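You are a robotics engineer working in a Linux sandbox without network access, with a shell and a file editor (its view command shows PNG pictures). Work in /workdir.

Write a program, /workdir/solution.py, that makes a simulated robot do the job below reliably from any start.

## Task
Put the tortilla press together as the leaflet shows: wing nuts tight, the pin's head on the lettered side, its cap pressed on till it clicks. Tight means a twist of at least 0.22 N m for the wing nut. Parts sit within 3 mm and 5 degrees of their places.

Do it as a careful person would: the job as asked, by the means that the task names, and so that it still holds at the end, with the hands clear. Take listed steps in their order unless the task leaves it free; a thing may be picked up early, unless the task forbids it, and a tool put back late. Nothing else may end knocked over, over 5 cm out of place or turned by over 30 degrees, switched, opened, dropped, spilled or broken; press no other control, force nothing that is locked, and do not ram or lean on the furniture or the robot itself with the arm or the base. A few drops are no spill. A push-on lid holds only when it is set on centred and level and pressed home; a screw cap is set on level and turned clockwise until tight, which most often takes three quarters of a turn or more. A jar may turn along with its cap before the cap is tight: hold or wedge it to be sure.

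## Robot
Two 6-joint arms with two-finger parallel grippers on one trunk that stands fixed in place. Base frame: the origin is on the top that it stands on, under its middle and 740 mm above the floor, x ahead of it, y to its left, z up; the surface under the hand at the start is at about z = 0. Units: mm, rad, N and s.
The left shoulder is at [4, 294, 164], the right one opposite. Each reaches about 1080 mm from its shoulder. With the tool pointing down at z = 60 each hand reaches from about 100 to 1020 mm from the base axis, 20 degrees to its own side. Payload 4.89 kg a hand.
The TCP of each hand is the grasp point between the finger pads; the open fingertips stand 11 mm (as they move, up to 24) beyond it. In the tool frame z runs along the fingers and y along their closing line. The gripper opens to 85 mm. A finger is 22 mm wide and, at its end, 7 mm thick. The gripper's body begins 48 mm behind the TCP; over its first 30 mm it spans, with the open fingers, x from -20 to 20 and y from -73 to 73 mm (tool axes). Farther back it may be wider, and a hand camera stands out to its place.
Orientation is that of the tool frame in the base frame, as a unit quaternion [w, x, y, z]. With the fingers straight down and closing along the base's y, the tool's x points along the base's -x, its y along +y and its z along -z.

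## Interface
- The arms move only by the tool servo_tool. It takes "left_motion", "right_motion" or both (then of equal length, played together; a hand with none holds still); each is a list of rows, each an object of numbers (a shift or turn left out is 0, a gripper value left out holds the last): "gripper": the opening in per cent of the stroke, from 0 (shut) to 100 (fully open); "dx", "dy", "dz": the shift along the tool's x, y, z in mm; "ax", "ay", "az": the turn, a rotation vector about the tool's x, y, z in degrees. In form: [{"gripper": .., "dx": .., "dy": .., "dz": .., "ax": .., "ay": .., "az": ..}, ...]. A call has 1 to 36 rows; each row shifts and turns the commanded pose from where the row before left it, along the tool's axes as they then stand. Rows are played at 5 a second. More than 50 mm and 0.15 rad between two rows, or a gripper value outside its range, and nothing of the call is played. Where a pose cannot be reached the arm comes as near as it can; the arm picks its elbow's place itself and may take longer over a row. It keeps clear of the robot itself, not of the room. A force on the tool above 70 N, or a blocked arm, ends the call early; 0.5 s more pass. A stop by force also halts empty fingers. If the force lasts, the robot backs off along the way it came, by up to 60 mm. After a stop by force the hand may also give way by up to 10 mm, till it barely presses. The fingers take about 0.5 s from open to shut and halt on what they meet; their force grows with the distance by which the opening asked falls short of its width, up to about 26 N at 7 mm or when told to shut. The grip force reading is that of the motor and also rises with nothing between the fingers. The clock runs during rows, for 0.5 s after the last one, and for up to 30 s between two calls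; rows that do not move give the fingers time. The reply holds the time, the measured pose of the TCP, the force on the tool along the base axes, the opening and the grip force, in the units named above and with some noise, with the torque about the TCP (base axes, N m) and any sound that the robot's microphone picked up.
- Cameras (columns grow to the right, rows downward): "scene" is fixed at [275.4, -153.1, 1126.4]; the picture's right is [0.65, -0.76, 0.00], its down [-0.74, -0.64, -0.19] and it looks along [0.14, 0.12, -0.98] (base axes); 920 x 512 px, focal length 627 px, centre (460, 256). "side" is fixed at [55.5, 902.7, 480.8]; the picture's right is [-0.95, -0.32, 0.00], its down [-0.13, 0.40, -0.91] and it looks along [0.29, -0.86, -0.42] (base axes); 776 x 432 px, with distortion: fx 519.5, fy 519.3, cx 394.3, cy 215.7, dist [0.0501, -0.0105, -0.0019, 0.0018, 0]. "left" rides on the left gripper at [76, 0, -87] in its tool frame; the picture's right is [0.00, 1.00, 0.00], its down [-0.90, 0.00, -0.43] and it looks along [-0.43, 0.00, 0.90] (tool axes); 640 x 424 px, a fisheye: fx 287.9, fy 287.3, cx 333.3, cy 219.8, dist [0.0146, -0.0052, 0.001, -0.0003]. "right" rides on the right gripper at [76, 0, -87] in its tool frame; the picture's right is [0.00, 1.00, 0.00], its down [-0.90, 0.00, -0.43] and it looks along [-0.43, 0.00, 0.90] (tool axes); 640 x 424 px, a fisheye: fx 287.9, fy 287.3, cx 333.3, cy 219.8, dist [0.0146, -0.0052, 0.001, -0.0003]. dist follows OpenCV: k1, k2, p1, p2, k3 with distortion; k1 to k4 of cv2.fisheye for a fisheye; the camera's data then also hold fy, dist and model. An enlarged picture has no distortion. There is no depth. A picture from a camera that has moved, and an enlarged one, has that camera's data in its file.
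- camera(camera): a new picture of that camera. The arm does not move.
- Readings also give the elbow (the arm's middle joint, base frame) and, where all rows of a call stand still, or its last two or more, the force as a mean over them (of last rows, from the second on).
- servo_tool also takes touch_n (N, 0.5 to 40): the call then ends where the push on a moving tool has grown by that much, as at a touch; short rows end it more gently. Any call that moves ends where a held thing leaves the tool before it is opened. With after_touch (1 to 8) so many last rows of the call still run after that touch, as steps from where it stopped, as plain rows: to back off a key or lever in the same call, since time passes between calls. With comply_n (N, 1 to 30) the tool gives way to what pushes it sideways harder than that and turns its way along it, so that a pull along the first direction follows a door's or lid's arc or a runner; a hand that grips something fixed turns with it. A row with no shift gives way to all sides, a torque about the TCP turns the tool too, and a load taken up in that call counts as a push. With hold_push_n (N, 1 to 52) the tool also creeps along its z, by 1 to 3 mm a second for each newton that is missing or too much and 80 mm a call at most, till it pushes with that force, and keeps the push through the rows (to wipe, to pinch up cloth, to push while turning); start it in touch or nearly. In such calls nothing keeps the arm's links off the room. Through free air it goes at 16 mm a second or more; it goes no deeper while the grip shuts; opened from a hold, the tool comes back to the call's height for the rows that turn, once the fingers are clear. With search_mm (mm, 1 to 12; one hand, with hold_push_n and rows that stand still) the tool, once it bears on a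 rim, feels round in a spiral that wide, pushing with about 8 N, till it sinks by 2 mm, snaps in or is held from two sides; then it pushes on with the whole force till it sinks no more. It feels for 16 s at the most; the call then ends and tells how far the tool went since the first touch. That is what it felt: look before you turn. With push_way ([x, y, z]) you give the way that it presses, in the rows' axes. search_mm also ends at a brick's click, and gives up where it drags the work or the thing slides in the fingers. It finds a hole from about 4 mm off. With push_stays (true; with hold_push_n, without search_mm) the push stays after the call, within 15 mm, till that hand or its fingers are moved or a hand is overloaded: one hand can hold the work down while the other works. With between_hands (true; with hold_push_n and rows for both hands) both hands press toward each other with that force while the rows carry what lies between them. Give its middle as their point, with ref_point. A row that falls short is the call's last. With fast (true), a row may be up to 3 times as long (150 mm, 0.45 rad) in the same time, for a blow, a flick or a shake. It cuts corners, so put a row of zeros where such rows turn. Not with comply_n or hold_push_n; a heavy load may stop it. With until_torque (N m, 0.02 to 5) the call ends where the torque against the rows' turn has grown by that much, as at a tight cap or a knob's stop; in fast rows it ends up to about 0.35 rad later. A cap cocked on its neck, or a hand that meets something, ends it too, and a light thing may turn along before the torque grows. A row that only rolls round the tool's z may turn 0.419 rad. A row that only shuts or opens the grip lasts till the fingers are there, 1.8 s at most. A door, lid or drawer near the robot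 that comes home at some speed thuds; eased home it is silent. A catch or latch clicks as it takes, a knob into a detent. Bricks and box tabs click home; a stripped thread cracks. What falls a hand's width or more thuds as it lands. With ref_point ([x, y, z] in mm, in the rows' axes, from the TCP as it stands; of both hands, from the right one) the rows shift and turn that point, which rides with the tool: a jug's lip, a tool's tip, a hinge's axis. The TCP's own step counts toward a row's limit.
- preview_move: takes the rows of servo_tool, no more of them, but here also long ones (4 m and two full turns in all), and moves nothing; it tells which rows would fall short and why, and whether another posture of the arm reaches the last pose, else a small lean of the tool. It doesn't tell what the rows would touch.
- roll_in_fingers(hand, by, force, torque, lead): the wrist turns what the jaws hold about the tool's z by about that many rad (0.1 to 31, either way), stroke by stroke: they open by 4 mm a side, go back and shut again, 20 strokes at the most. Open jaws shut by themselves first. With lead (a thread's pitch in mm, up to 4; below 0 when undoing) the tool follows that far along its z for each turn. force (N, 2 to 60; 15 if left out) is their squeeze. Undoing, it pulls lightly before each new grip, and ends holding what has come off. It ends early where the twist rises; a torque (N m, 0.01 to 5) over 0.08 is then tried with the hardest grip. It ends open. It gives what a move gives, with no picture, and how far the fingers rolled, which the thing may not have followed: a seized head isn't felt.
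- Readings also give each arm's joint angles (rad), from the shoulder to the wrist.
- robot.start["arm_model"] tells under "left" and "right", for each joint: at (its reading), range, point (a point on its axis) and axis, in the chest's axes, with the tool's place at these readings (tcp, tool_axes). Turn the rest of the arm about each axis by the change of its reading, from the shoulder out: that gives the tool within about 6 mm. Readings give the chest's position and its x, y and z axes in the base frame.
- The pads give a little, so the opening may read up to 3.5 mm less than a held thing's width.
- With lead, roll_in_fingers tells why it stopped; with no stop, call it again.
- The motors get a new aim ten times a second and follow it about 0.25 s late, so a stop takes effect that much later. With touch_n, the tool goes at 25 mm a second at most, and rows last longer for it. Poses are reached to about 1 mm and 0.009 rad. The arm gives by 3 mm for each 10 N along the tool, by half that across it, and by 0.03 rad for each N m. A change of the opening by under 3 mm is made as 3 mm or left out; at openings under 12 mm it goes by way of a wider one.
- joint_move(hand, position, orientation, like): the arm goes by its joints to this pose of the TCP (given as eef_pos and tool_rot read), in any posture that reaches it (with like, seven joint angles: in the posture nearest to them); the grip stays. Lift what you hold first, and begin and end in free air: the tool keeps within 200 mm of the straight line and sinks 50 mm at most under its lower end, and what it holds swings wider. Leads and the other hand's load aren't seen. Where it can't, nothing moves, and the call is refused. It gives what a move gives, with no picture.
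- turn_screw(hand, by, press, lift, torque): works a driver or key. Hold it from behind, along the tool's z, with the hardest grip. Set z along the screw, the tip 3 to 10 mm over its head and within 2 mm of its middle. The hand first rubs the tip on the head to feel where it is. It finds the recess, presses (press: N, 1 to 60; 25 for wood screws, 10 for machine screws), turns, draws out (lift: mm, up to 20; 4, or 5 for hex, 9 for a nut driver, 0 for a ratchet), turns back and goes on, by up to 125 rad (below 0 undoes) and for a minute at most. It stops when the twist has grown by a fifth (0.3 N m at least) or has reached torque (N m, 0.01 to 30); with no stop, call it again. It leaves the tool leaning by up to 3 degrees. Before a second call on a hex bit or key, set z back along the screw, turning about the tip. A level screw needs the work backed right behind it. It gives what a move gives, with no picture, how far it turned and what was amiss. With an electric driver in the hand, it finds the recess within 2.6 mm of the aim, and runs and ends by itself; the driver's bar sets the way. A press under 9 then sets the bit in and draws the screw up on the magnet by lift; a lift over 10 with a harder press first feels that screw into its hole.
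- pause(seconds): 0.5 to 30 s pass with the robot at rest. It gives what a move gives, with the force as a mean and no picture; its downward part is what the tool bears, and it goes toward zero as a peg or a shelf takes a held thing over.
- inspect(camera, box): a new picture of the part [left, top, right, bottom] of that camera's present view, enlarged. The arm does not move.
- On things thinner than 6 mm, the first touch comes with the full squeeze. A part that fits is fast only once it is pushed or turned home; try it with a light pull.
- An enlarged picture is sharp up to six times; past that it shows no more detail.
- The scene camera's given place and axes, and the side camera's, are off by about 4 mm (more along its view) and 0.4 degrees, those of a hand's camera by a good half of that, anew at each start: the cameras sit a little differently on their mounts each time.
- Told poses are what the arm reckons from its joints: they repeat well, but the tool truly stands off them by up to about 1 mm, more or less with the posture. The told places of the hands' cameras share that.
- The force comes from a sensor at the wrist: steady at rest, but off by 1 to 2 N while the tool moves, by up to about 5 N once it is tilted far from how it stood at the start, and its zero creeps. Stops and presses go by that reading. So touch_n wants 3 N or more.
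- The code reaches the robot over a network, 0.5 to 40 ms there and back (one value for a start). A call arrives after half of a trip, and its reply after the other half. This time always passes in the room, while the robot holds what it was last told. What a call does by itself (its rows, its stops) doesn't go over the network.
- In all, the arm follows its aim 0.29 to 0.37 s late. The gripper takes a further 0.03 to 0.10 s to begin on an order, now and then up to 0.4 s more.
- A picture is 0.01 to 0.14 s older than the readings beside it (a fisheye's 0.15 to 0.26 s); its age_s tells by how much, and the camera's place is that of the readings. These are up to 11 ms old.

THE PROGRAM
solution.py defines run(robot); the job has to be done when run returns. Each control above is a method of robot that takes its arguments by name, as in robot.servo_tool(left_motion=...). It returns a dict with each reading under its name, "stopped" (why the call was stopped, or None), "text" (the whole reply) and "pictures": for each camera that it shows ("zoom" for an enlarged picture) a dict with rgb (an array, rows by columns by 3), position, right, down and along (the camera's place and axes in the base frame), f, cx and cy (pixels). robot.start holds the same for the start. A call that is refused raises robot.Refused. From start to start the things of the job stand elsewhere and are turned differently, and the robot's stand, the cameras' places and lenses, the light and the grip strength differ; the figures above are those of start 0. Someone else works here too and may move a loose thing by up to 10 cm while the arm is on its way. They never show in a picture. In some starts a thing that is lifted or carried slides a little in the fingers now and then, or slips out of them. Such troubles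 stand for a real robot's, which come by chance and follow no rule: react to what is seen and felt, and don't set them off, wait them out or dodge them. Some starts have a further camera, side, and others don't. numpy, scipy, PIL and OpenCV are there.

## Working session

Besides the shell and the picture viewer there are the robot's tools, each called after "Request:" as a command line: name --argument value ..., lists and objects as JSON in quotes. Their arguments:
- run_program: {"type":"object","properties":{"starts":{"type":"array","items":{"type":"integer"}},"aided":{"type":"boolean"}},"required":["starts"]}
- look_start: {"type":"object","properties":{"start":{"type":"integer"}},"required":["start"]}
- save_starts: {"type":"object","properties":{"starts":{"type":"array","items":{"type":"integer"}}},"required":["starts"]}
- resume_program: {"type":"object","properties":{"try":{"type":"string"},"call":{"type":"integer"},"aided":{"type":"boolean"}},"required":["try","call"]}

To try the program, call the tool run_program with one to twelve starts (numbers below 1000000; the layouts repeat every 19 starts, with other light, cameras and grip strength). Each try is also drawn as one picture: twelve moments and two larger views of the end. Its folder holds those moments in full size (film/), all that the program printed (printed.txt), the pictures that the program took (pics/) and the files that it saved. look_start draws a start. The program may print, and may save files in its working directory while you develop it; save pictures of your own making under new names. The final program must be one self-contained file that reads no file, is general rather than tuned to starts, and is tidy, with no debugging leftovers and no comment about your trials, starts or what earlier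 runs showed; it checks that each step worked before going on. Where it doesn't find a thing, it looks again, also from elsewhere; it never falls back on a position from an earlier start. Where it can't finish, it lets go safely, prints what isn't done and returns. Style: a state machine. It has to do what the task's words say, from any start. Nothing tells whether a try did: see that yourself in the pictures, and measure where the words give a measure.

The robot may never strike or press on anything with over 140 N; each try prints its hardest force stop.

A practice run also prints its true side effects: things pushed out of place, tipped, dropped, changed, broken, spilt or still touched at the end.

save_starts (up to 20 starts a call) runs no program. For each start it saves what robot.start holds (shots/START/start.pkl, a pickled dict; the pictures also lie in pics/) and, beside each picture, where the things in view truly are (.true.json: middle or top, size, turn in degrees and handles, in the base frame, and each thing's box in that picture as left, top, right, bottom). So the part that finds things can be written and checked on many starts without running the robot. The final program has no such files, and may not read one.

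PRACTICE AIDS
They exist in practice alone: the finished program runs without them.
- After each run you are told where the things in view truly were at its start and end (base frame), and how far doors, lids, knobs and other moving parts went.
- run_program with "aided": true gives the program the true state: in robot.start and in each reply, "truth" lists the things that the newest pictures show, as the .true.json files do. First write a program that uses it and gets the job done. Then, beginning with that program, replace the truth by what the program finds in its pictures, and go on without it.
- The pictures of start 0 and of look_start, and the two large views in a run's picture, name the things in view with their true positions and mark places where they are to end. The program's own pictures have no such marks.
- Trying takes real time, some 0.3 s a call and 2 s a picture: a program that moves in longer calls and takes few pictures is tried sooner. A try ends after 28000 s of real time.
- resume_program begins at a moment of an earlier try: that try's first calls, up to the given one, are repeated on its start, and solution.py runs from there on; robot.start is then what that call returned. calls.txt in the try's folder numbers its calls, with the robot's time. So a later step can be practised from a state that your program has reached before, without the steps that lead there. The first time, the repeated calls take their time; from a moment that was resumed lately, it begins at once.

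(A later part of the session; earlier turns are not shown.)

```bash
cd /workdir && cat src/l_job.py
```

```text
# ---------------------------------------------------------------- the job

PARKED = {"left": upright((346, 420, 450)), "right": upright((346, -380, 450))}
STATIONS = {"right": (-200, 0, -380), "left": (220, 420)}
STATION_SHIFTS = ((0, 0, 0), (50, 75, 0), (-40, -70, -30))
FIXTURES = ("base", "leaflet", *BOARDS)
LARGE = ("base", "plate", *BOARDS, "leaflet", "lever")
LARGE_SUPPORT = 0.35
PLACE_MM, PLACE_DEGREES = 2.8, 4.8
MOST_SETBACKS, MOST_MISSES, MOST_STAGINGS = 6, 3, 5


class Job:
    """The state machine. Each state is a method that returns the next one, or None at the end."""

    def __init__(self, robot):
        self.robot, self.room = robot, Room()
        self.arms = [Arm(robot, name, self.room) for name in PARKED]
        self.arms[0].partner, self.arms[1].partner = self.arms[::-1]
        self.places = press_places()
        self.place = self.thing = self.plan = self.twin = None
        self.sights, self.ruled_out, self.spurned = [], [], []
        self.ready = self.staging = False
        self.surveys = self.setbacks = self.misses = self.stagings = 0

    def run(self):
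        state = self.get_ready
        while state:
            try:
                state = state()
            except (Trouble, self.robot.Refused) as trouble:
                print(f"setback: {trouble}")
                self.setbacks += 1
                if self.plan and not isinstance(trouble, Mishap):
                    self.spurned.append((self.plan.arm, self.plan.grip))
                state = (self.recover if self.setbacks <= MOST_SETBACKS
                         else self.give_up if self.setbacks == MOST_SETBACKS + 1 else self.report)

    # What the states share

    @property
    def base(self):
        return self.room.first("base")

    @property
    def way(self):
        return self.base.pose[:3, :3] @ self.place.way

    @property
    def placed(self):
        return [place.thing for place in self.places if place.thing]

    def goal(self, back):
        """The tool pose that has the load so far back from its place, along its way in."""
        return moved(self.base.pose @ self.place.pose @ self.twin @ inverse(self.plan.arm.hold), -back * self.way)

    def move_base(self, pose):
        change = pose @ inverse(self.base.pose)
        for thing in self.placed + [self.base]:
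            thing.pose = change @ thing.pose

    def park(self, arm):
        if gap(arm.pose, PARKED[arm.name])[0] > 10:
            arm.travel(PARKED[arm.name])

    def use(self, arm):
        self.park(arm.partner)
        return arm

    def arm_near(self, thing):
        for arm in sorted(self.arms, key=lambda arm: np.linalg.norm(arm.linkage.foot[:2] - thing.middle[:2])):
            if any(True for _ in viewpoints(self.use(arm), thing.middle, 160, Z, 0, arm.joints, thing)):
                return arm
        raise Trouble(f"neither hand has a sight of the {thing.kind}")

    def holds(self, thing):
        """The pairs of an arm and a grip for the thing, less those that have led to trouble."""
        return [hold for hold in product(self.arms, GRIPS[thing.kind]) if hold not in self.spurned]

    def neighbours(self, thing, distance):
        return [other for other in self.room.things if other.kind in WANTED and other not in (thing, *self.placed)
                and thing.shape.distance(carry(inverse(thing.pose), [other.middle]), other.shape.radius) < distance]

    def take_sights(self, arm, near):
        """Look at the landmark of the place from two sides."""
        self.sights = []
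        for point in carry(self.base.pose, self.place.sights):
            if abs(self.way[2]) > 0.5:
                self.sights += look_twice(arm, point, 90, near)
            else:
                self.sights += [look(arm, point, 90, Z - slope * self.way, near=near) for slope in (0.15, 1.0)]

    def relocate_base(self, views):
        pose = locate_base(self.base, self.place, views)
        if pose is None:
            raise Trouble("the base is not where it was seen")
        self.move_base(pose)

    def goals(self, place):
        return [self.base.pose @ place.pose @ twin for twin in place.twins]

    def suit_hold(self, arm):
        """Where the load has slid in the fingers, choose anew how the hand stands at the place."""
        plan, kind = self.plan, self.thing.kind
        distance, degrees = gap(inverse(plan.put.part) @ plan.put.tool @ arm.hold, frame())
        if distance > 1.5 or degrees > 2.5:
            grip = Grip(inverse(arm.hold), plan.grip.point, plan.grip.width, 0.0)
            worth_retaking = kind == "washer" and degrees > 6 and self.setbacks < 2
            stance = fit_for_placing(kind, grip) and not worth_retaking and best_stance(
                arm, grip, self.goals(self.place), rate_placing(self.place, self.room, self.thing), 60)
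            if not stance:
                raise Mishap(f"the {kind} has slid too far in the fingers")
            plan.put, self.twin = stance, inverse(self.base.pose @ self.place.pose) @ stance.part

    def count_miss(self):
        self.misses += 1
        if self.misses >= MOST_MISSES:
            raise Trouble(f"the {self.place.name} does not go in")

    def sits_right(self, pose):
        distance, degrees = misplacement(self.place, self.base, pose)
        print("verify", self.place.name, round(distance, 1), round(degrees, 1), untwist(inverse(self.base.pose @ self.place.pose) @ pose)[:3])
        return distance < PLACE_MM and degrees < PLACE_DEGREES

    # Finding the things

    def get_ready(self):
        left, right = self.arms
        self.room.things[:] = [Thing("unseen", frame())]
        reach = beads(np.vstack([left.body(), right.body()]))
        self.park(left)
        right.travel(upright((346, STATIONS["right"][0], 450)))
        for arm in self.arms:
            calibrate(arm)
        picture = self.robot.camera(camera="right")["pictures"]["right"]
        # Where the table shows no edge, a wall may stand just beyond the room that the arms took up.
        self.room.right = -(table_edge(picture, right.eye(), -Y, np.arange(200, 660, 8.0)[:, None] * X)
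                            or np.max(reach[:, 3] - reach[:, 1]) + 60)
        self.room.front = (table_edge(picture, right.eye(), X, np.arange(-560, -240, 6.0)[:, None] * Y)
                           or np.max(reach[:, 3] + reach[:, 0]) + 30)
        self.ready = True
        return self.survey

    def survey(self):
        room, views = self.room, []
        for arm in self.arms[::-1]:
            self.use(arm).open()
            for y in STATIONS[arm.name]:
                station = moved(upright((346, y, 450)), STATION_SHIFTS[self.surveys % len(STATION_SHIFTS)])
                arm.travel(station if arm.reaches(station) is not None else upright((346, y, 450)))
                views.append(arm.picture((203, 0, 463, 258)))
        self.surveys += 1
        small = [thing for thing in room.things if thing.kind in WANTED and thing not in self.placed + [self.thing]]
        room.things[:] = [thing for thing in room.things if thing in self.placed or thing.kind in LARGE]
        for kind in LARGE:
            known = room.first(kind)
            if known in self.placed or (known and allowed(kind, known.middle, self.ruled_out)
                                        and still_there(known, views, LARGE_SUPPORT)):
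                continue
            room.things[:] = [thing for thing in room.things if thing is not known]
            share, pose = find_leaflet(views, room) if kind == "leaflet" else find_flat(kind, views, room, self.ruled_out)
            if known and kind in FIXTURES:
                room.things.append(known)
                if share > LARGE_SUPPORT and kind == "base":
                    self.move_base(pose)
                elif share > LARGE_SUPPORT:
                    known.pose = pose
            elif share > LARGE_SUPPORT:
                room.things.append(Thing(kind, pose))
        show_room(views, room)
        room.things += [Thing(thing.kind, thing.pose) for thing in small
                        if still_there(thing, views, 0.75 * SURE[thing.kind])]
        find_small(views, room, self.ruled_out)
        if self.surveys < len(STATION_SHIFTS) and not all(map(room.first, FIXTURES)):
            return self.survey
        return self.choose

    # Bringing a part to the press

    def choose(self):
        self.plan = None
        self.place = next((place for place in self.places if not place.thing), None)
        if self.place is None:
            return self.finish
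        loose = [thing for thing in self.room.all(self.place.kind) if thing not in self.placed]
        if not loose or not self.base:
            self.ruled_out.clear()
            raise Trouble(f"the {self.place.kind if self.base else 'base'} was not found")
        self.thing = loose[self.setbacks // 2 % len(loose)]
        return self.inspect

    def inspect(self):
        thing = self.thing
        self.ruled_out.append((thing.kind, thing.middle))
        arm = self.arm_near(thing)
        arm.open()
        if examine(arm, thing) < SURE[thing.kind]:
            raise Trouble(f"a close look does not show the {thing.kind}")
        self.ruled_out.pop()
        for other in self.neighbours(thing, 25) if thing.kind in WANTED else []:
            if not other.examined:
                examine(arm, other)
        return self.make_plan

    def make_plan(self):
        """Plan the part's way to its place; failing that, to a handier spot, or a neighbour's out of the way."""
        for arm in self.arms:
            self.park(arm)
        thing, place = self.thing, self.place
        self.plan = plan_move(thing, [hold for hold in self.holds(thing) if fit_for_placing(thing.kind, hold[1])],
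                              lies_of(thing), rate_taking, self.goals(place), rate_placing(place, self.room, thing))
        self.staging = self.plan is None
        if not self.staging:
            return self.sight_place
        self.stagings += 1
        for other in [thing] + self.neighbours(thing, 40) if self.stagings <= MOST_STAGINGS else []:
            self.plan = plan_rest(self.arms, self.holds(other), other)
            if self.plan:
                self.thing = other
                return self.pick
        self.spurned.clear()
        raise Trouble(f"no way to take the {thing.kind}")

    def sight_place(self):
        arm = self.plan.arm
        self.twin = inverse(self.base.pose @ self.place.pose) @ self.plan.put.part
        arm.open()
        self.take_sights(arm, arm.linkage.solve(self.plan.put.tool))
        self.relocate_base(self.sights)
        return self.pick

    def pick(self):
        take(self.plan.arm, self.thing, self.plan.grip, self.plan.take)
        if self.staging:
            return self.stage
        self.misses = 0
        self.suit_hold(self.plan.arm)
        return self.align

    def stage(self):
        set_down(self.plan.arm, self.plan.put)
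        self.spurned.clear()
        return self.choose

    def align(self):
        arm, place = self.plan.arm, self.place
        arm.travel(self.goal(place.entry + place.hover))
        measure_hold(arm, self.plan.grip)
        self.suit_hold(arm)
        if gap(arm.pose, self.goal(place.entry + place.hover))[1] > 6:
            self.count_miss()
            return self.align
        views = [arm.zoom(point, 50) for point in carry(self.base.pose, place.sights)]
        self.relocate_base(self.sights + views)
        return self.back_pin if place.kind == "cap" else self.insert

    def back_pin(self):
        arm = self.plan.arm
        tool = backing(arm.partner, self.room.first("pin"), [self.goal(-5), arm.pose])[1]
        if tool is None:
            raise Trouble("the other hand has no room to back the pin")
        arm.partner.shut()
        arm.partner.travel(moved(tool, 12 * self.way))
        arm.partner.tare()
        if abs(lower(arm.partner, tool, -self.way, 3.5, 8)) > 7:
            raise Trouble("the other hand did not meet the pin's head")
        return self.insert

    def insert(self):
        arm, place = self.plan.arm, self.place
        arm.settle(self.goal(place.entry + 3), carry(arm.hold, place.key), self.way)
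        arm.tare()
        short = lower(arm, self.goal(0), self.way, 4 if place.kind in ("washer", "nut", "cap") else 7, 1.5)
        print("short", short)
        if short > place.slack and place.kind not in ("plate", "lever", "cap"):
            short = feel_round(arm, self.goal(0), self.way)
            print("short after search", short)
        if short > place.slack:
            return self.back_out
        return {"nut": self.screw, "cap": self.press}.get(place.kind, self.let_go)

    def back_out(self):
        arm, place = self.plan.arm, self.place
        arm.glide(moved(arm.pose, self.way * shortfall(arm, self.goal(place.entry + place.hover), self.way)), 5)
        if place.kind == "cap":
            arm.partner.glide(moved(arm.partner.pose, 12 * self.way), 4)
        self.count_miss()
        if self.thing.kind in WANTED:
            self.take_sights(self.use(arm), arm.joints)
            self.relocate_base(self.sights)
        return self.align

    def screw(self):
        arm, seat = self.plan.arm, (self.base.pose @ self.place.pose)[:3, 3]
        if not start_thread(arm):
            return self.back_out
        tight = screw_down(arm, seat)
        self.thing.pose = frame(seat) @ turn(Z, heading(arm.pose[:3, 0]))
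        release(arm, STROKE_OPENING)
        return self.tick_off if tight else self.finish

    def press(self):
        arm = self.plan.arm
        if not press_together(arm, self.goal(0), self.way):
            return self.back_out
        arm.partner.glide(moved(arm.partner.pose, 12 * self.way), 4)
        return self.let_go

    def let_go(self):
        release(self.plan.arm, self.plan.put.opening)
        self.thing.pose = self.base.pose @ self.place.pose @ self.twin
        return self.verify

    def verify(self):
        arm, place, thing = self.use(self.plan.arm), self.place, self.thing
        arm.open()
        self.take_sights(arm, arm.joints)
        pose = locate_base(self.base, place, self.sights)
        if pose is not None:
            self.move_base(pose)
        thing.pose = self.base.pose @ place.pose @ self.twin
        share, pose = best_fit(thing, [thing.pose], self.sights, (3, 3, 0), (3, 3, 0.7, 1, 1, 5))
        print("   share", round(share, 2))
        if share > SURE[thing.kind] - 0.1 and self.sits_right(pose):
            thing.pose = pose
            return self.tick_off
        if examine(arm, thing) < SURE[thing.kind]:
            raise Trouble(f"the {place.name} is not at its place")
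        if self.sits_right(thing.pose):
            return self.tick_off
        self.setbacks += 1
        return self.make_plan if self.setbacks < MOST_SETBACKS and place.kind not in ("pin", "cap") else self.finish

    def tick_off(self):
        self.place.thing = self.thing
        self.setbacks = self.stagings = 0
        self.ruled_out, self.spurned = [], []
        return self.choose

    # Ending a step that went wrong, and the job

    def recover(self):
        """Put back what a hand holds, and draw both hands away."""
        for arm in self.arms:
            if arm.load:
                set_down(arm, self.plan.take)
            elif arm.reaches(arm.pose) is None:
                release(arm)
        if self.setbacks >= MOST_SETBACKS:
            return self.finish
        return self.survey if self.ready else self.get_ready

    def give_up(self):
        """Set down what a hand holds right where it is."""
        for arm in self.arms:
            if arm.load:
                lowest = carry(arm.load.pose, arm.load.shape.corners)[:, 2].min()
                lower(arm, moved(arm.pose, -lowest * Z), -Z, 3.5, 2.0)
                release(arm)
        return self.finish

    def finish(self):
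        self.setbacks = max(self.setbacks, MOST_SETBACKS)
        for arm in self.arms:
            self.park(arm)
        return self.report

    def report(self):
        for place in self.places:
            if not place.thing:
                print(f"not done: the {place.name}")
        return None


def run(robot):
    Job(robot).run()
```

```bash
cd /workdir && cat src/h_find.py src/g_eyes.py
```

```text
# ---------------------------------------------------------------- finding the large things

MAP_STEP = 2.0
MAP_X, MAP_Y = np.arange(40, 700, MAP_STEP), np.arange(-700, 660, MAP_STEP)
TEAL = np.array([-0.36, 0.04])
BOARDS = ("plate board", "fittings board")
PAPER = np.array([0.09, 0.09])
# For each: the size and middle of its top face, and the heights at which that may lie.
FACES = {
    "base": ((300, 190), (0, 0, 23), (23,)),
    "plate": ((185, 180), (-117.5, 0, 17), (27, 17)),
    "plate board": ((290, 280), (0, 0, 9), (9,)),
    "fittings board": ((220, 240), (0, 0, 9), (9,)),
    "lever": ((256, 22), (122, 0, 12), (34, 24, 29)),
}


def table_edge(picture, eye, outward, across):
    """How far the wood of the table reaches outward, in a wide picture; None where no edge shows."""
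    steps = np.arange(450, 850, 4.0)
    pixels = fisheye_pixels(picture, carry(inverse(eye), steps[:, None, None] * outward + across))
    strip = cv2.remap(tones(picture["rgb"], 0.7), pixels.astype(np.float32) - 0.5, None, cv2.INTER_LINEAR)
    fall = np.convolve(np.percentile(strip[..., 1], 60, axis=1), np.repeat([-0.2, 0.2], 5), "valid")
    return float(steps[fall.argmax() + 4] + 2) if fall.max() > 0.06 else None


def on_map(view, image, height):
    """An image of this view laid out on the table's map; zero where the view has nothing."""
    pixels = view.project(np.stack(np.broadcast_arrays(MAP_X[:, None], MAP_Y, height), -1))
    return cv2.remap(image.astype(np.float32), pixels.astype(np.float32), None, cv2.INTER_LINEAR)


def open_ground(view, room, through, overhang=-20):
    """Where the view shows the table, or things of the kinds that are looked through."""
    x, y = (MAP_X[0], room.front - 12), (room.right + 20, room.right + TABLE_WIDTH + overhang)
    mask = (view.silhouette([box(x, y, (0, 25))], frame()) > view.robot_mask).astype(np.uint8)
    for thing in room.things:
        margin = 16 if thing.kind == "leaflet" else 3.5
        mask &= 1 - view.silhouette(thing.shape.solids[thing.kind in through:], thing.pose, margin)
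    mask[:4], mask[-4:], mask[:, :4], mask[:, -4:] = 0, 0, 0, 0
    return mask


def blend(views, images, masks, height):
    """The mean on the map of the views' images, each where its mask holds."""
    weights = [on_map(view, mask, height)[..., None] > 0.99 for view, mask in zip(views, masks)]
    total = sum(np.atleast_3d(on_map(view, image, height)) * weight
                for view, image, weight in zip(views, images, weights))
    return (total / np.maximum(sum(weights), 1)).astype(np.float32)


def edge_lean(view, height):
    """For each cell of the map, twice the direction across its edge, as a vector that grows with the contrast."""
    image = on_map(view, view.tones, height)
    gx, gy = cv2.Sobel(image, -1, 0, 1, scale=1 / 8), cv2.Sobel(image, -1, 1, 0, scale=1 / 8)
    xx, xy, yy = (gx * gx).sum(2), (gx * gy).sum(2), (gy * gy).sum(2)
    return np.dstack([xx - yy, 2 * xy]) / (xx + yy + 0.012 ** 2)[..., None]


def rectangles(views, masks, size, height, count):
    """The likeliest places of a level rectangle at this height: (x, y, yaw), best first."""
    weights = [on_map(view, mask, height)[..., None] > 0.99 for view, mask in zip(views, masks)]
    lean = sum(edge_lean(view, height) * weight for view, weight in zip(views, weights)) / np.maximum(sum(weights), 1)
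    lean = cv2.GaussianBlur(lean.astype(np.float32), (0, 0), 0.8)
    cells = np.array(lean.shape[:2])
    length, width = (round(edge / MAP_STEP / 2) for edge in size)
    found = []
    for yaw in np.arange(0, 180, 2.0):
        axes = turn(Z, yaw)[:2, :2]
        extent = (np.abs(axes.T) @ cells).astype(int)
        origin = cells / 2 - axes @ extent / 2
        turned = cv2.warpAffine(lean @ turn(Z, 2 * yaw)[:2, 0].astype(np.float32),
                                np.column_stack([axes[::-1, ::-1], origin[::-1]]), tuple(extent[::-1]),
                                flags=cv2.INTER_LINEAR | cv2.WARP_INVERSE_MAP)
        ends = cv2.blur(np.maximum(turned, 0), (2 * width + 1, 1))
        sides = cv2.blur(np.maximum(-turned, 0), (1, 2 * length + 1))
        score = sum(np.roll(np.sqrt(np.abs(edge)), side * step, axis) for side in SIDES
                    for edge, step, axis in ((ends, length, 0), (sides, width, 1)))
        for _ in range(3):
            best, cell = cv2.minMaxLoc(score)[1::2]
            cv2.circle(score, cell, 5, 0, -1)
            found.append((best, *((origin + axes @ cell[::-1]) * MAP_STEP + (MAP_X[0], MAP_Y[0])), yaw))
    places = []
    for _, x, y, yaw in sorted(found, reverse=True):
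        if all(np.hypot(x - a, y - b) > 9 or abs((yaw - c + 90) % 180 - 90) > 5 for a, b, c in places):
            places.append((x, y, yaw))
    return places[:count]


def colour_fit(kind, pose, views):
    """How well the colours suit: the boards are teal up to their edges, the parts are wooden."""
    size, middle, _ = FACES[kind]

    def shares(grow):
        corners = np.array([(1, 1), (-1, 1), (-1, -1), (1, -1), (1, 1)]) * (np.divide(size, 2) + grow)
        ring = np.vstack([np.linspace(a, b, 15) for a, b in zip(corners, corners[1:])])
        seen = np.vstack([view.colours(carry(pose, lift_outline(ring, 2, 1) + middle)) for view in views])
        return np.sum([seen[:, 1] < -0.1, seen[:, 1] + seen[:, 2] > 0.27], 1) / (len(seen) + 1)

    teal, wooden = shares(-7)
    return teal * (1 - shares(8)[0]) if kind in BOARDS else wooden


def fit_large(kind, pose, views, reaches=(6, 4, 2.5, 1.5), thing=None):
    shape = SHAPES[kind]
    spread = (8, 8, 0.3, 2, 0.3, 4) if kind == "lever" else (8, 8, 0.3, 0.02, 0.02, 4)
    return refine([(shape, view) for view in views], pose, pose @ shift(*shape.centre), spread, reaches, thing)


def show_room(views, room):
    for view in views:
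        view.mind(room.things)


def still_there(thing, views, least):
    pose = fit_large(thing.kind, thing.pose, views, thing=thing)
    return gap(pose, thing.pose)[0] < 8 and support(thing.shape, pose, views, thing, 1.5) > least


def allowed(kind, point, ruled_out):
    """Ruled out are pairs of a kind and a point where a close look did not bear it out."""
    return all(kind != other or np.linalg.norm((point - spot)[:2]) > 20 for other, spot in ruled_out)


def find_flat(kind, views, room, ruled_out):
    """The best pose of a large thing with a flat top, and how well the pictures bear it out."""
    size, middle, heights = FACES[kind]
    show_room(views, room)
    masks = [open_ground(view, room, BOARDS, 40) for view in views]
    fits, loose = [(0.0, frame())], [thing for thing in room.things if thing.kind not in BOARDS]
    for height in heights:
        for x, y, yaw in rectangles(views, masks, size, height, 5):
            if not allowed(kind, np.array([x, y, 0]), ruled_out) or (kind in BOARDS and room.height((x, y), loose)):
                continue
            for flip in range(0, 360, 90 if abs(size[0] - size[1]) <= 10 else 180):
                pose = fit_large(kind, shift(x, y, height) @ turn(Z, yaw + flip) @ shift(*np.negative(middle)), views)
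                fits.append((support(SHAPES[kind], pose, views, slack=1.5) * colour_fit(kind, pose, views), pose))
    return max(fits, key=lambda fit: fit[0])


def find_leaflet(views, room):
    """The leaflet's pose from the edge where its paper meets the table, and how well that shows."""
    show_room(views, room)
    colours = blend(views, [view.tones[..., 1:] for view in views],
                    [open_ground(view, room, BOARDS) for view in views], 3)
    teal = colours[colours[..., 0] < -0.2]
    cast = np.median(teal, 0) - TEAL if len(teal) > 500 else 0
    paper = (np.linalg.norm(colours - cast - PAPER, axis=2) < 0.1) & colours.any(2)
    paper = cv2.morphologyEx(paper.astype(np.uint8), cv2.MORPH_OPEN, np.ones((3, 3), np.uint8))
    count, labels, stats, _ = cv2.connectedComponentsWithStats(
        cv2.morphologyEx(paper, cv2.MORPH_CLOSE, np.ones((7, 7), np.uint8)))
    if count < 2:
        return 0.0, frame()
    cells = np.argwhere(labels == 1 + stats[1:, cv2.CC_STAT_AREA].argmax()) * MAP_STEP + (MAP_X[0], MAP_Y[0])
    fits = []
    for yaw in np.arange(-40, 41, 2.0):
        local = cells @ turn(Z, yaw)[:2, :2]
        foot = np.percentile(local[:, 0], 1)
        along = local[local[:, 0] < foot + 12, 1]
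        fits.append((len(along), turn(Z, yaw) @ shift(foot, np.mean(np.percentile(along, (1, 99))))))
    pose = fit_large("leaflet", max(fits, key=lambda fit: fit[0])[1], views, (12, 8, 5, 3, 2))
    return support(SHAPES["leaflet"], pose, views, slack=3), pose


# ---------------------------------------------------------------- finding the small things

WANTED = {"block": 2, "washer": 2, "nut": 2, "pin": 1, "cap": 1}
HOLDERS = [("washer", (-60, 20, 19)), ("washer", (0, 20, 19)), ("pin", (65, 11, 21))]
# The share of its edges that a close picture of a thing shows at the least.
SURE = {"block": 0.7, "washer": 0.75, "nut": 0.58, "pin": 0.58, "cap": 0.65, "plate": 0.5, "lever": 0.5}
# The ways a thing may lie, as (roll, pitch, step of the yaw, range of the yaw); the usual ones first.
LIES = {
    "block": ([(0, 0, 8, 360), (90, 0, 8, 360), (-90, 0, 8, 360), (180, 0, 8, 360)],
              [(roll, pitch, 8, 360) for roll in (0, 90, -90) for pitch in (15, -15)]
              + [(roll, 0, 8, 360) for roll in (25, -25)] + [(0, 90, 12, 360), (0, -90, 12, 360)]),
    "washer": ([(0, 0, 360, 360)], [(25, 0, 45, 360), (55, 0, 30, 360)]),
    "nut": ([(0, 0, 10, 180), (114, 0, 10, 360)],
            [(roll, pitch, 12, 360) for roll, pitch in ((0, 22), (0, 50), (25, 0), (55, 0), (85, 0), (145, 0),
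                                                        (180, 0), (110, 22), (110, -22), (30, 30), (-30, 30))]),
    "pin": ([(90, 0, 3, 360), (96, 0, 3, 360)], [(80, 0, 3, 360), (104, 0, 3, 360), (0, 0, 360, 360)]),
    "cap": ([(0, 0, 360, 360), (180, 0, 360, 360), (90, 0, 15, 360)], [(35, 0, 30, 360), (65, 0, 20, 360),
                                                                      (115, 0, 20, 360), (145, 0, 30, 360)]),
}


def strange_edges(view, room):
    """The edges in each direction that no known thing accounts for, and where the view can tell."""
    mask = open_ground(view, room, FLATS)
    for thing in room.things:
        if thing.kind in FLATS:
            for corner in carry(thing.pose, thing.shape.solids[0].corners[2::5]):
                cv2.circle(mask, view.project(corner).astype(int), round(7 * view.scale(corner)), 0, -1)
    contrast = view.edges[0] * mask
    return view.strength(contrast) * contrast / (contrast + 0.04), mask


def strange_spots(views, room):
    """The map of places where unaccounted edges cross, as they do all round a small part."""
    crossings, masks = [], []
    for view in views:
        edges, mask = strange_edges(view, room)
        gathered = np.array([cv2.GaussianBlur(image, (0, 0), 6 * view.focal / view.pose[2, 3]) for image in edges])
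        crossings.append(np.minimum(gathered, np.roll(gathered, DIRECTIONS // 2, 0)).mean(0))
        masks.append(cv2.dilate(mask, np.ones((17, 17), np.uint8)))
    return blend(views, crossings, masks, 14)[..., 0]


def fit_small(kind, pose, views, reaches, thing=None, spread=(3, 3, 3, 10, 10, 10)):
    shape = SHAPES[kind]
    return refine([(shape, view) for view in views], pose, frame(carry(pose, shape.centre)), spread, reaches, thing)


def identify(kind, lies, views, point, reach, grid, thing=None, tries=5):
    """Fits of a small thing that lies within reach of the point: (support, pose), best first."""
    shape = SHAPES[kind]
    poses = [moved(turn(Z, yaw) @ turn(Y, pitch) @ turn(X, roll) @ shift(*-shape.centre), point)
             for roll, pitch, step, whole in lies for yaw in range(0, whole, step)]
    fits = [fit_small(kind, pose, views, grid * np.array([2.5, 1.8, 1.2, 0.8]), thing)
            for pose in slide(shape, poses, views, reach, thing, grid)[:tries]]
    return sorted(((support(shape, pose, views, thing, 0.45 * grid), pose) for pose in fits), key=lambda fit: -fit[0])


def redness(kind, pose, views):
    corners = SHAPES[kind].solids[0].corners
    points = carry(pose, (corners + corners.mean(0)) / 2)
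    seen = np.vstack([view.colours(points) for view in views])
    return float(np.median(seen[:, 1])) if len(seen) else 0.0


def name_spot(kinds, views, room, point):
    """The kind of thing that best accounts for the edges at a point: (merit, kind, pose)."""
    views = [view for view in views if view.contains(view.project(point))]
    show_room(views, room)
    strange = [strange_edges(view, room)[0].max(0) * view.silhouette([lathe([(20, -1), (20, 1)])], frame(point))
               for view in views]
    options = []
    for kind in kinds:
        shape = SHAPES[kind]
        share, pose = identify(kind, LIES[kind][0], views, point, (shape.radius, shape.radius, 8), 1.6, tries=3)[0]
        inside = sum(np.sum(edges * view.silhouette(shape.solids, pose, 2.5)) for edges, view in zip(strange, views))
        covered = inside / (1e-6 + sum(np.sum(edges) for edges in strange))
        red = redness(kind, pose, views)
        suits = red > 0.6 if kind == "cap" else 0.15 < red < 1.0 if kind == "block" else red < 0.6
        options.append((share * covered ** 0.5 * (1 if suits else 0.4), kind, pose))
    return max(options, key=lambda option: option[0])


def missing_small(room):
    return [kind for kind, count in WANTED.items() if len(room.all(kind)) < count]


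def find_small(views, room, ruled_out):
    """Add the small things that the room lacks: those on their holders, then those that lie about."""
    def kinds_at(point):
        return [kind for kind in missing_small(room) if allowed(kind, point, ruled_out)]

    board = room.first("fittings board")
    show_room(views, room)
    for kind, holder in HOLDERS if board else ():
        point = carry(board.pose, holder)
        if kind in kinds_at(point) and all(np.linalg.norm(thing.middle - point) > 12 for thing in room.all(kind)):
            share, pose = identify(kind, LIES[kind][0], views, point, (8, 8, 3), 1.6, tries=3)[0]
            if share > 0.75 * SURE[kind]:
                room.things.append(Thing(kind, pose))
    tried = []
    while missing_small(room) and len(tried) < 14:
        spots = strange_spots(views, room)
        for cell in tried:
            cv2.circle(spots, cell, 8, 0, -1)
        tried.append(cv2.minMaxLoc(spots)[3])
        point = np.array([MAP_X[tried[-1][1]], MAP_Y[tried[-1][0]], 0])
        point[2] = room.height(point) + 9
        if kinds_at(point):
            merit, kind, pose = name_spot(kinds_at(point), views, room, point)
            if merit > 0.3:
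                room.things.append(Thing(kind, pose))


# ---------------------------------------------------------------- looking

def calibrate(arm):
    """Find how the camera truly sits on the hand, from the finger pads at two openings."""
    sights = []
    for width, spots, size in ((21.25, (0,), 66), (STROKE, (-45, 45), 58)):
        arm.open(width)
        arm.call([{}])
        pads, links = Shape(finger_pads(width), spacing=0.7), Shape(finger_links(width), spacing=9.0)
        for spot in spots:
            view = arm.zoom(carry(arm.pose, (4, spot, fingertip(width) - 22)), size)
            view.pose, view.blockers = CAMERA_MOUNT, [(None, links, frame())]
            sights.append((pads, view))
    arm.mount = fit_mount(sights)


def fit_mount(sights):
    fits = [refine(sights, shift(*CAMERA_MOUNT[:3, 2] * along), CAMERA_MOUNT, (3, 3, 5, 0.3, 0.3, 0.3),
                   (4, 3, 2, 1, 0.6, 0.4, 0.3), prior=frame()) for along in (0, -4, 4)]
    best = max(fits, key=lambda fit: sum(support(shape, fit, [view], slack=0.15) for shape, view in sights))
    return inverse(best) @ CAMERA_MOUNT


def sighting(point, distance, slant, yaw, pitch=0.0):
    """The tool pose whose camera sees the point so far off and so many degrees from the tool's z."""
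    spot = CAMERA_MOUNT[:3, 3] + distance * np.array([-np.sin(np.radians(slant)), 0, np.cos(np.radians(slant))])
    return upright(point, yaw, pitch) @ shift(*-spot)


def viewpoints(arm, point, distance, way, apart, near, thing):
    """Free poses with a clear sight of the point, best first.

    The camera should stand so many degrees apart from the way, and the joints near to those given.
    """
    options, spots = [], point + np.column_stack([circle(5, sides=4), np.full(4, 4)])
    for far, slant, yaw, pitch in product((1, 1.35), (0, 27), range(-180, 180, 30), (0, 22, -22)):
        pose = sighting(point, far * distance, slant, yaw, pitch)
        joints = arm.linkage.solve(pose)
        if joints is not None:
            astray = abs(angle(arm.eye(pose)[:3, 3] - point, way) - apart)
            options.append((astray / 3 + effort(near, joints) + 6 * far, pose))
    return (pose for _, pose in sorted(options, key=lambda option: option[0])
            if arm.reaches(pose) is not None and not arm.room.hides(spots, arm.eye(pose)[:3, 3], thing))


def look(arm, point, size, way=Z, apart=0.0, near=None, thing=None):
    """A close picture of what lies within the size (mm) round the point."""
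    near = arm.joints if near is None else near
    pose = next(viewpoints(arm, point, max(160, 1.1 * size), way, apart, near, thing), None)
    if pose is None:
        raise Trouble(f"the {arm.name} hand has no sight of a thing")
    arm.travel(pose)
    return arm.zoom(point, size)


def look_twice(arm, point, size, near=None, thing=None):
    """Close pictures from above and aslant."""
    first = look(arm, point, size, near=near, thing=thing)
    return [first, look(arm, point, size, first.pose[:3, 3] - point, 30, near, thing)]
```

```bash
cd /workdir && cat dev/mk.py dev/sub.py dev/brief.sh dev/par.sh && cat dev/ex4.py && cat dev/lib.py | head -120 && nproc
```

```text
# usage: mk.py [stop_after] [run dir] [number of parts placed]   -> dev build; prints the call to resume from
import sys,pickle,base64,zlib,subprocess
tail=f"STOP_AFTER={sys.argv[1] if len(sys.argv)>1 else None}\n"
if len(sys.argv)>2:
    S=[e['snap'] for e in pickle.load(open(f'/workdir/runs/{sys.argv[2]}/log.pkl','rb'))['log'] if e['what']=='snap']
    s=[s for s in S if sum(p is not None for p in s['places'])==int(sys.argv[3])][int(sys.argv[4]) if len(sys.argv)>4 else 0]
    tail+=f"SNAP=pickle.loads(zlib.decompress(base64.b64decode({base64.b64encode(zlib.compress(pickle.dumps(s)))!r})))\n"; print('resume at call',s['n'])
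import os
if os.environ.get('EXTRA'): tail+=open(os.environ['EXTRA']).read()
open('/tmp/tail.py','w').write(tail); subprocess.run(['/workdir/dev/build.sh','/tmp/tail.py'])
def sub(p,*pairs):
    p='/workdir/'+p; s=open(p).read()
    for a,b in pairs:
        assert s.count(a)==1,(p,a,s.count(a))
        s=s.replace(a,b)
    open(p,'w').write(s)
#!/bin/bash
# brief.sh run [starts]: one line per start
cd /workdir; for d in runs/$1_start*; do echo "== $d"; grep -E '^(short|thread|setback|not done|   plan.*staging=True)|crack|thud|Traceback' $d/trace.txt | cut -c1-110 | sed -E 's/(short.* -?[0-9]+\.[0-9])[0-9]*/\1/; s/^short //; s/thread ([-0-9.]+) \[.* ([-0-9.]+) *\]/T\1,\2/; s/   plan /P/; s/staging=True //; s/ None//' | paste -sd'|' | sed 's/  */ /g; s/ on the / /g; s/ side//g'; done
#!/bin/bash
export OMP_NUM_THREADS=1 OPENBLAS_NUM_THREADS=1; cd /workdir/dev
python3 $1 ${2:-0,1,2,3,4,5,6,7,8} > /tmp/a.txt 2>&1 &  python3 $1 ${3:-9,10,11,12,13,14,15,16,18} > /tmp/b.txt 2>&1; wait; cat /tmp/a.txt /tmp/b.txt

def _choose(self):
    arm = self.arms[1]
    w = min(self.room.all('washer'), key=lambda t: -t.middle[1]); w.pose = frame((519, -375, 1)); self.thing = w; self.place = self.places[3]
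    local = shift(-2, 0, -1) @ DOWN @ turn(Y, 62) @ shift(11, 0, -fingertip(20))
    ok = lambda p: sum(leeway(arm, [moved(shift(*p, 1) @ t @ local, 1.5 * Z), moved(shift(*p, 1) @ t @ local, 45 * Z)], 24, [w]) > 0 for t in spins(Z, 15))
    spot = np.array([*max([(x, y) for x in range(440, 600, 20) for y in (-440, -410)], key=ok), 0.]); print(spot, ok(spot[:2]))
    arm.travel(upright(spot + 60 * Z)); lower(arm, upright(spot + 23 * Z), -Z, 3.5, 2); release(arm, 28); w.pose = frame(spot + Z)
    for k, (pitch, s, steps) in enumerate([(p, s, st) for st in ((20.5, 16.8), (20.5, 16.8), (20.5, 16.8, 0)) for p, s in ((62, 1), (62, 2), (62, 3), (62, 0))]):
        try:
            arm.open()
            if examine(arm, w) < .75:
                views = look_twice(arm, w.middle, 150, thing=w); w.pose = identify('washer', LIES['washer'][0], views, w.middle, (55, 55, 0), 1.6, w)[0][1]; examine(arm, w)
            print('WASHER', k, pitch, s, steps)
            w.pose = frame((*w.middle[:2], 1))
            local = shift(-s, 0, -1) @ DOWN @ turn(Y, pitch) @ shift(11, 0, -fingertip(20))
            if carry(local, (11, 0, fingertip(20)))[2] < -1.5:
                local = shift(-s, 0, -1) @ DOWN @ turn(Y, -pitch) @ shift(11, 0, -fingertip(20))
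            grip = Grip(local, (0, 0, 0), 20, 0)
            st = best_stance(arm, grip, [w.pose @ turn(Z, 7 * k) @ t for t in spins(Z, 15)], lambda a, g, t: (0 if leeway(a, [moved(t, 1.5 * Z), moved(t, 45 * Z)], 24, [w]) > 0 else np.inf, 24), 60)
            if st is None: print('none'); continue
            arm.open(44); arm.travel(moved(st.tool, 45 * Z)); spin = inverse(w.pose) @ st.part; confirm(arm, w)
            lay = w.middle; tool = w.pose @ spin @ grip.tool
            arm.open(26); arm.settle(moved(tool, 8 * Z), (-11, 0, 24), -Z, 0.4)
            arm.feel(-12 * Z, 3.5)
            corner = lambda: carry(arm.pose, (-11, 0, fingertip(arm.width))) - w.middle + Z
            print('  down', corner(), arm.force, arm.width, angle(arm.pose[:3, 2], -Z), heading(arm.pose[:3, 2]), 'roll', arm.pose[2, 1] * 57.3)
            for g in steps:
                r = arm.call([{'gripper': g / .85}, {}]); print('  step', g, arm.width, r['right_gripper_force'], corner(), arm.force)
            if arm.width < 15: raise Trouble('missed')
            arm.load, arm.hold, arm.held_width = w, inverse(arm.pose) @ w.pose @ spin, arm.width
            arm.follow(between(arm.pose, moved(arm.pose, 10 * Z), 3) + [moved(arm.pose, b * Z) for b in (20, 32, LIFT)])
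            measure_hold(arm, grip); print('HELD', arm.width, six(arm.hold), 'tip', fingertip(arm.width))
            arm.glide(moved(arm.pose, 150 * Z), 45); measure_hold(arm, grip); print('HELD2', arm.width, six(arm.hold))
            arm.glide(moved(tool, 5 * Z + (spot - lay) * (1, 1, 0)), 30); release(arm, 28); w.pose = frame((*spot[:2], 1))
        except Trouble as e:
            print('TROUBLE', e)
            if w not in self.room.things: self.room.things.append(w)
            release(arm, 28); w.pose = frame((*tool[:2, 3], 1)) if 0 else frame((*lay[:2], 1))
    raise Enough
Job.choose = _choose
import glob,pickle,json,sys,os,time
sys.path.insert(0,'/workdir/dev')
exec(compile(''.join(open(f).read() for f in sorted(glob.glob('/workdir/src/*.py'))),'all','exec'))
from mont import mont
def start(s): return pickle.load(open(f'/workdir/shots/{s}/start.pkl','rb'))
def campose(p):
    R=np.column_stack([p['right'],p['down'],p['along']]); u,_,v=np.linalg.svd(R); return frame(p['position'],u@v)
def draw(view,items,g=.7):
    im=np.ascontiguousarray((255*(view.rgb[:,:,::-1]/255.)**g).astype(np.uint8))
    for it in items:
        shape,pose=it[:2]; thing=it[2] if len(it)>2 else None
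        for u in view.outline(shape,pose,thing)[1]: cv2.circle(im,tuple(int(v) for v in u*16),14,(0,255,0),-1,cv2.LINE_AA,4)
    return im
from truth import things
def ortho_p(p,x0=-200,x1=850,y0=-850,y1=750,res=3,z=0):
    xs=np.arange(x1,x0,-res);ys=np.arange(y1,y0,-res)
    P=np.stack(np.broadcast_arrays(xs[:,None],ys[None,:],z),-1).astype(float)
    c=carry(inverse(campose(p)),P.reshape(-1,3))
    if p.get('model','')=='fisheye' or (p.get('dist') is not None and len(p['dist'])==4):
        r=np.hypot(c[:,0],c[:,1]);th=np.arctan2(r,c[:,2]);k=p['dist']
        td=th*(1+k[0]*th**2+k[1]*th**4+k[2]*th**6+k[3]*th**8)
        u=c[:,:2]*(td/np.maximum(r,1e-9))[:,None]*(p['f'],p['fy'])+(p['cx'],p['cy'])
    else: u=c[:,:2]/np.maximum(c[:,2:],1)*p['f']+(p['cx'],p['cy'])
    u=(u-.5).reshape(len(xs),len(ys),2).astype(np.float32)
    return cv2.remap(np.ascontiguousarray(p['rgb'][:,:,::-1]),u[...,0],u[...,1],cv2.INTER_LINEAR)
def runlog(d):
    D=pickle.load(open(f'/workdir/runs/{d}/log.pkl','rb')); D['dir']=d; return D
def png(d,call):
    return np.ascontiguousarray(cv2.imread(pngs(d)[call])[:,:,::-1])
@lru_cache(None)
def pngs(d):
    fs=sorted((f for f in glob.glob(f'/workdir/runs/{d}/pics/*.png') if not os.path.basename(f).startswith('000')),key=lambda f:int(os.path.basename(f).split('_')[0]))
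    cs=[c[0] for c in runlog(d)['calls'] if c[1] in('inspect','camera')]
    return dict(zip(cs[::-1],fs[::-1]))
def unpack(d,v,width=85):
    if 'in_hand' in v: return View(dict(rgb=png(d,v['call']),f=v['f'],cx=v['c'][0],cy=v['c'][1]),v['pose'],[(None,jaws(v['width'])[0],v['tool'])]+[(None,SHAPES[k],p) for k,p in v['in_hand']],v['capsules'])
    return View(dict(rgb=png(d,v['call']),f=v['f'],cx=v['c'][0],cy=v['c'][1]),v['pose'],[(None,jaws(width)[0],v['tool'])],[])
def gam(rgb,g=.7): return np.ascontiguousarray((255*(rgb[:,:,::-1]/255.)**g).astype(np.uint8))
DATA={int(d.split('start')[1]):os.path.basename(d) for d in glob.glob('/workdir/runs/00[79]_start*')}
def surveys(d):
    D=runlog(d); out=[]; st=D['start']; Ls={h:Linkage(st['arm_model'][h],np.array(st['chest position'])) for h in('left','right')}
    for e in D['log']:
        if e['what']=='survey':
            v=unpack(d,e['view'])
            r=[c[3] for c in D['calls'] if c[0]<e['view']['call'] and c[1]=='servo_tool'][-1]
            v.capsules=np.vstack([MAST]+[Ls[h].capsules(np.delete(r[h+'_joint angles'],2))[0][:4] for h in Ls]); out.append(v)
    return out
KIND={'press base':'base','top plate':'plate','press lever':'lever','lever pin':'pin','bearing block':'block','pin cap':'cap','wing nut':'nut','press leaflet':'leaflet'}
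def truths(d,kind):
    return [e for l in runlog(d)['log'] if l['what']=='truth' for e in l['things'] if KIND.get(e['name'],e['name'])==kind]
def wides(d):
    return [(dict(e['pic'],rgb=png(d,e['pic']['call'])),e['pose']) for e in runlog(d)['log'] if e['what']=='wide']

def camera_pose(picture):
    axes = np.column_stack([picture["right"], picture["down"], picture["along"]])
    return frame(picture["position"], Rotation.from_matrix(axes).as_matrix())



def state(d,call):
    """Job with the room of the last snapshot before the call, fits applied, and the arms as read then."""
    D=runlog(d); snap=[e['snap'] for e in D['log'] if e['what']=='snap' and e['snap']['n']<=call][-1]
    class R:
        start={**D['start'],**snap['start']}; Refused=KeyError
    job=Job(R)
    for k,p,e in snap['things']: job.room.things.append(Thing(k,p)); job.room.things[-1].examined=e
    job.room.front,job.room.right=snap['walls']
    for p,i in zip(job.places,snap['places']): p.thing=None if i is None else job.room.things[i]
    job.place=next((p for p in job.places if not p.thing),None)
    for a,m in zip(job.arms,snap['mounts']): a.mount=m
    r=[c[3] for c in D['calls'] if c[0]<=call and c[1]=='servo_tool'][-1]
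    for a in job.arms: a.note(r)
    for e in D['log']:
        if e['what']=='fit' and snap['n']<e['n']<=call and e['q']>.5:
            t=min(job.room.all(e['kind']),key=lambda t:np.linalg.norm(t.pose[:3,3]-e['before'][:3,3]))
            if e['kind']=='base': job.move_base(e['pose'])
            else: t.pose=e['pose']; job.thing=t
    return job
def why(arm,joints,width=None):
    capsules,tool=arm.linkage.capsules(joints); hand=arm.hand(tool,width); whole=np.vstack([beads(capsules[2:]),hand])
    return dict(own=round(separation(np.vstack([beads(capsules[5:]),hand]),capsules[:3])-OWN_MARGIN),own2=round(separation(hand,capsules[4:6])+12-OWN_MARGIN),
      mast=round(separation(whole,MAST)-PARTNER_MARGIN),partner=round(separation(whole,arm.partner.body())-PARTNER_MARGIN),wall=round(arm.room.wall_distance(whole)-WALL_MARGIN),
      thing=min((round(t.distance(whole)-THING_MARGIN),t.kind) for t in arm.room.things if t is not arm.load))
np.set_printoptions(precision=2,suppress=True,linewidth=200)
def view_at(d,n,job=None):
    D=runlog(d) if isinstance(d,str) else d; d=D['dir']
    snap=[e['snap'] for e in D['log'] if e['what']=='snap'][0]
    c=[c for c in D['calls'] if c[0]==n][0]; h=c[2]['camera']
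    class R: start={**D['start'],**snap['start']}
    job=Job(R); r=[c[3] for c in D['calls'] if c[0]<=n and c[1]=='servo_tool'][-1]
    for a,m in zip(job.arms,snap['mounts']): a.mount=m; a.note(r)
    arm=job.arms[h=='right']; j=json.load(open(pngs(d)[n][:-3]+'json')); pic=dict(j,rgb=png(d,n))
    R.inspect=staticmethod(lambda **k: dict(pictures=dict(zoom=pic)))
    return arm.picture(c[2]['box'])
def survey_calls(d):
    cs=[c[0] for c in runlog(d)['calls'] if c[1]=='inspect' and list(c[2]['box'])==[203,0,463,258]]
    return [cs[i:i+5] for i in range(0,len(cs),5)]
2
```

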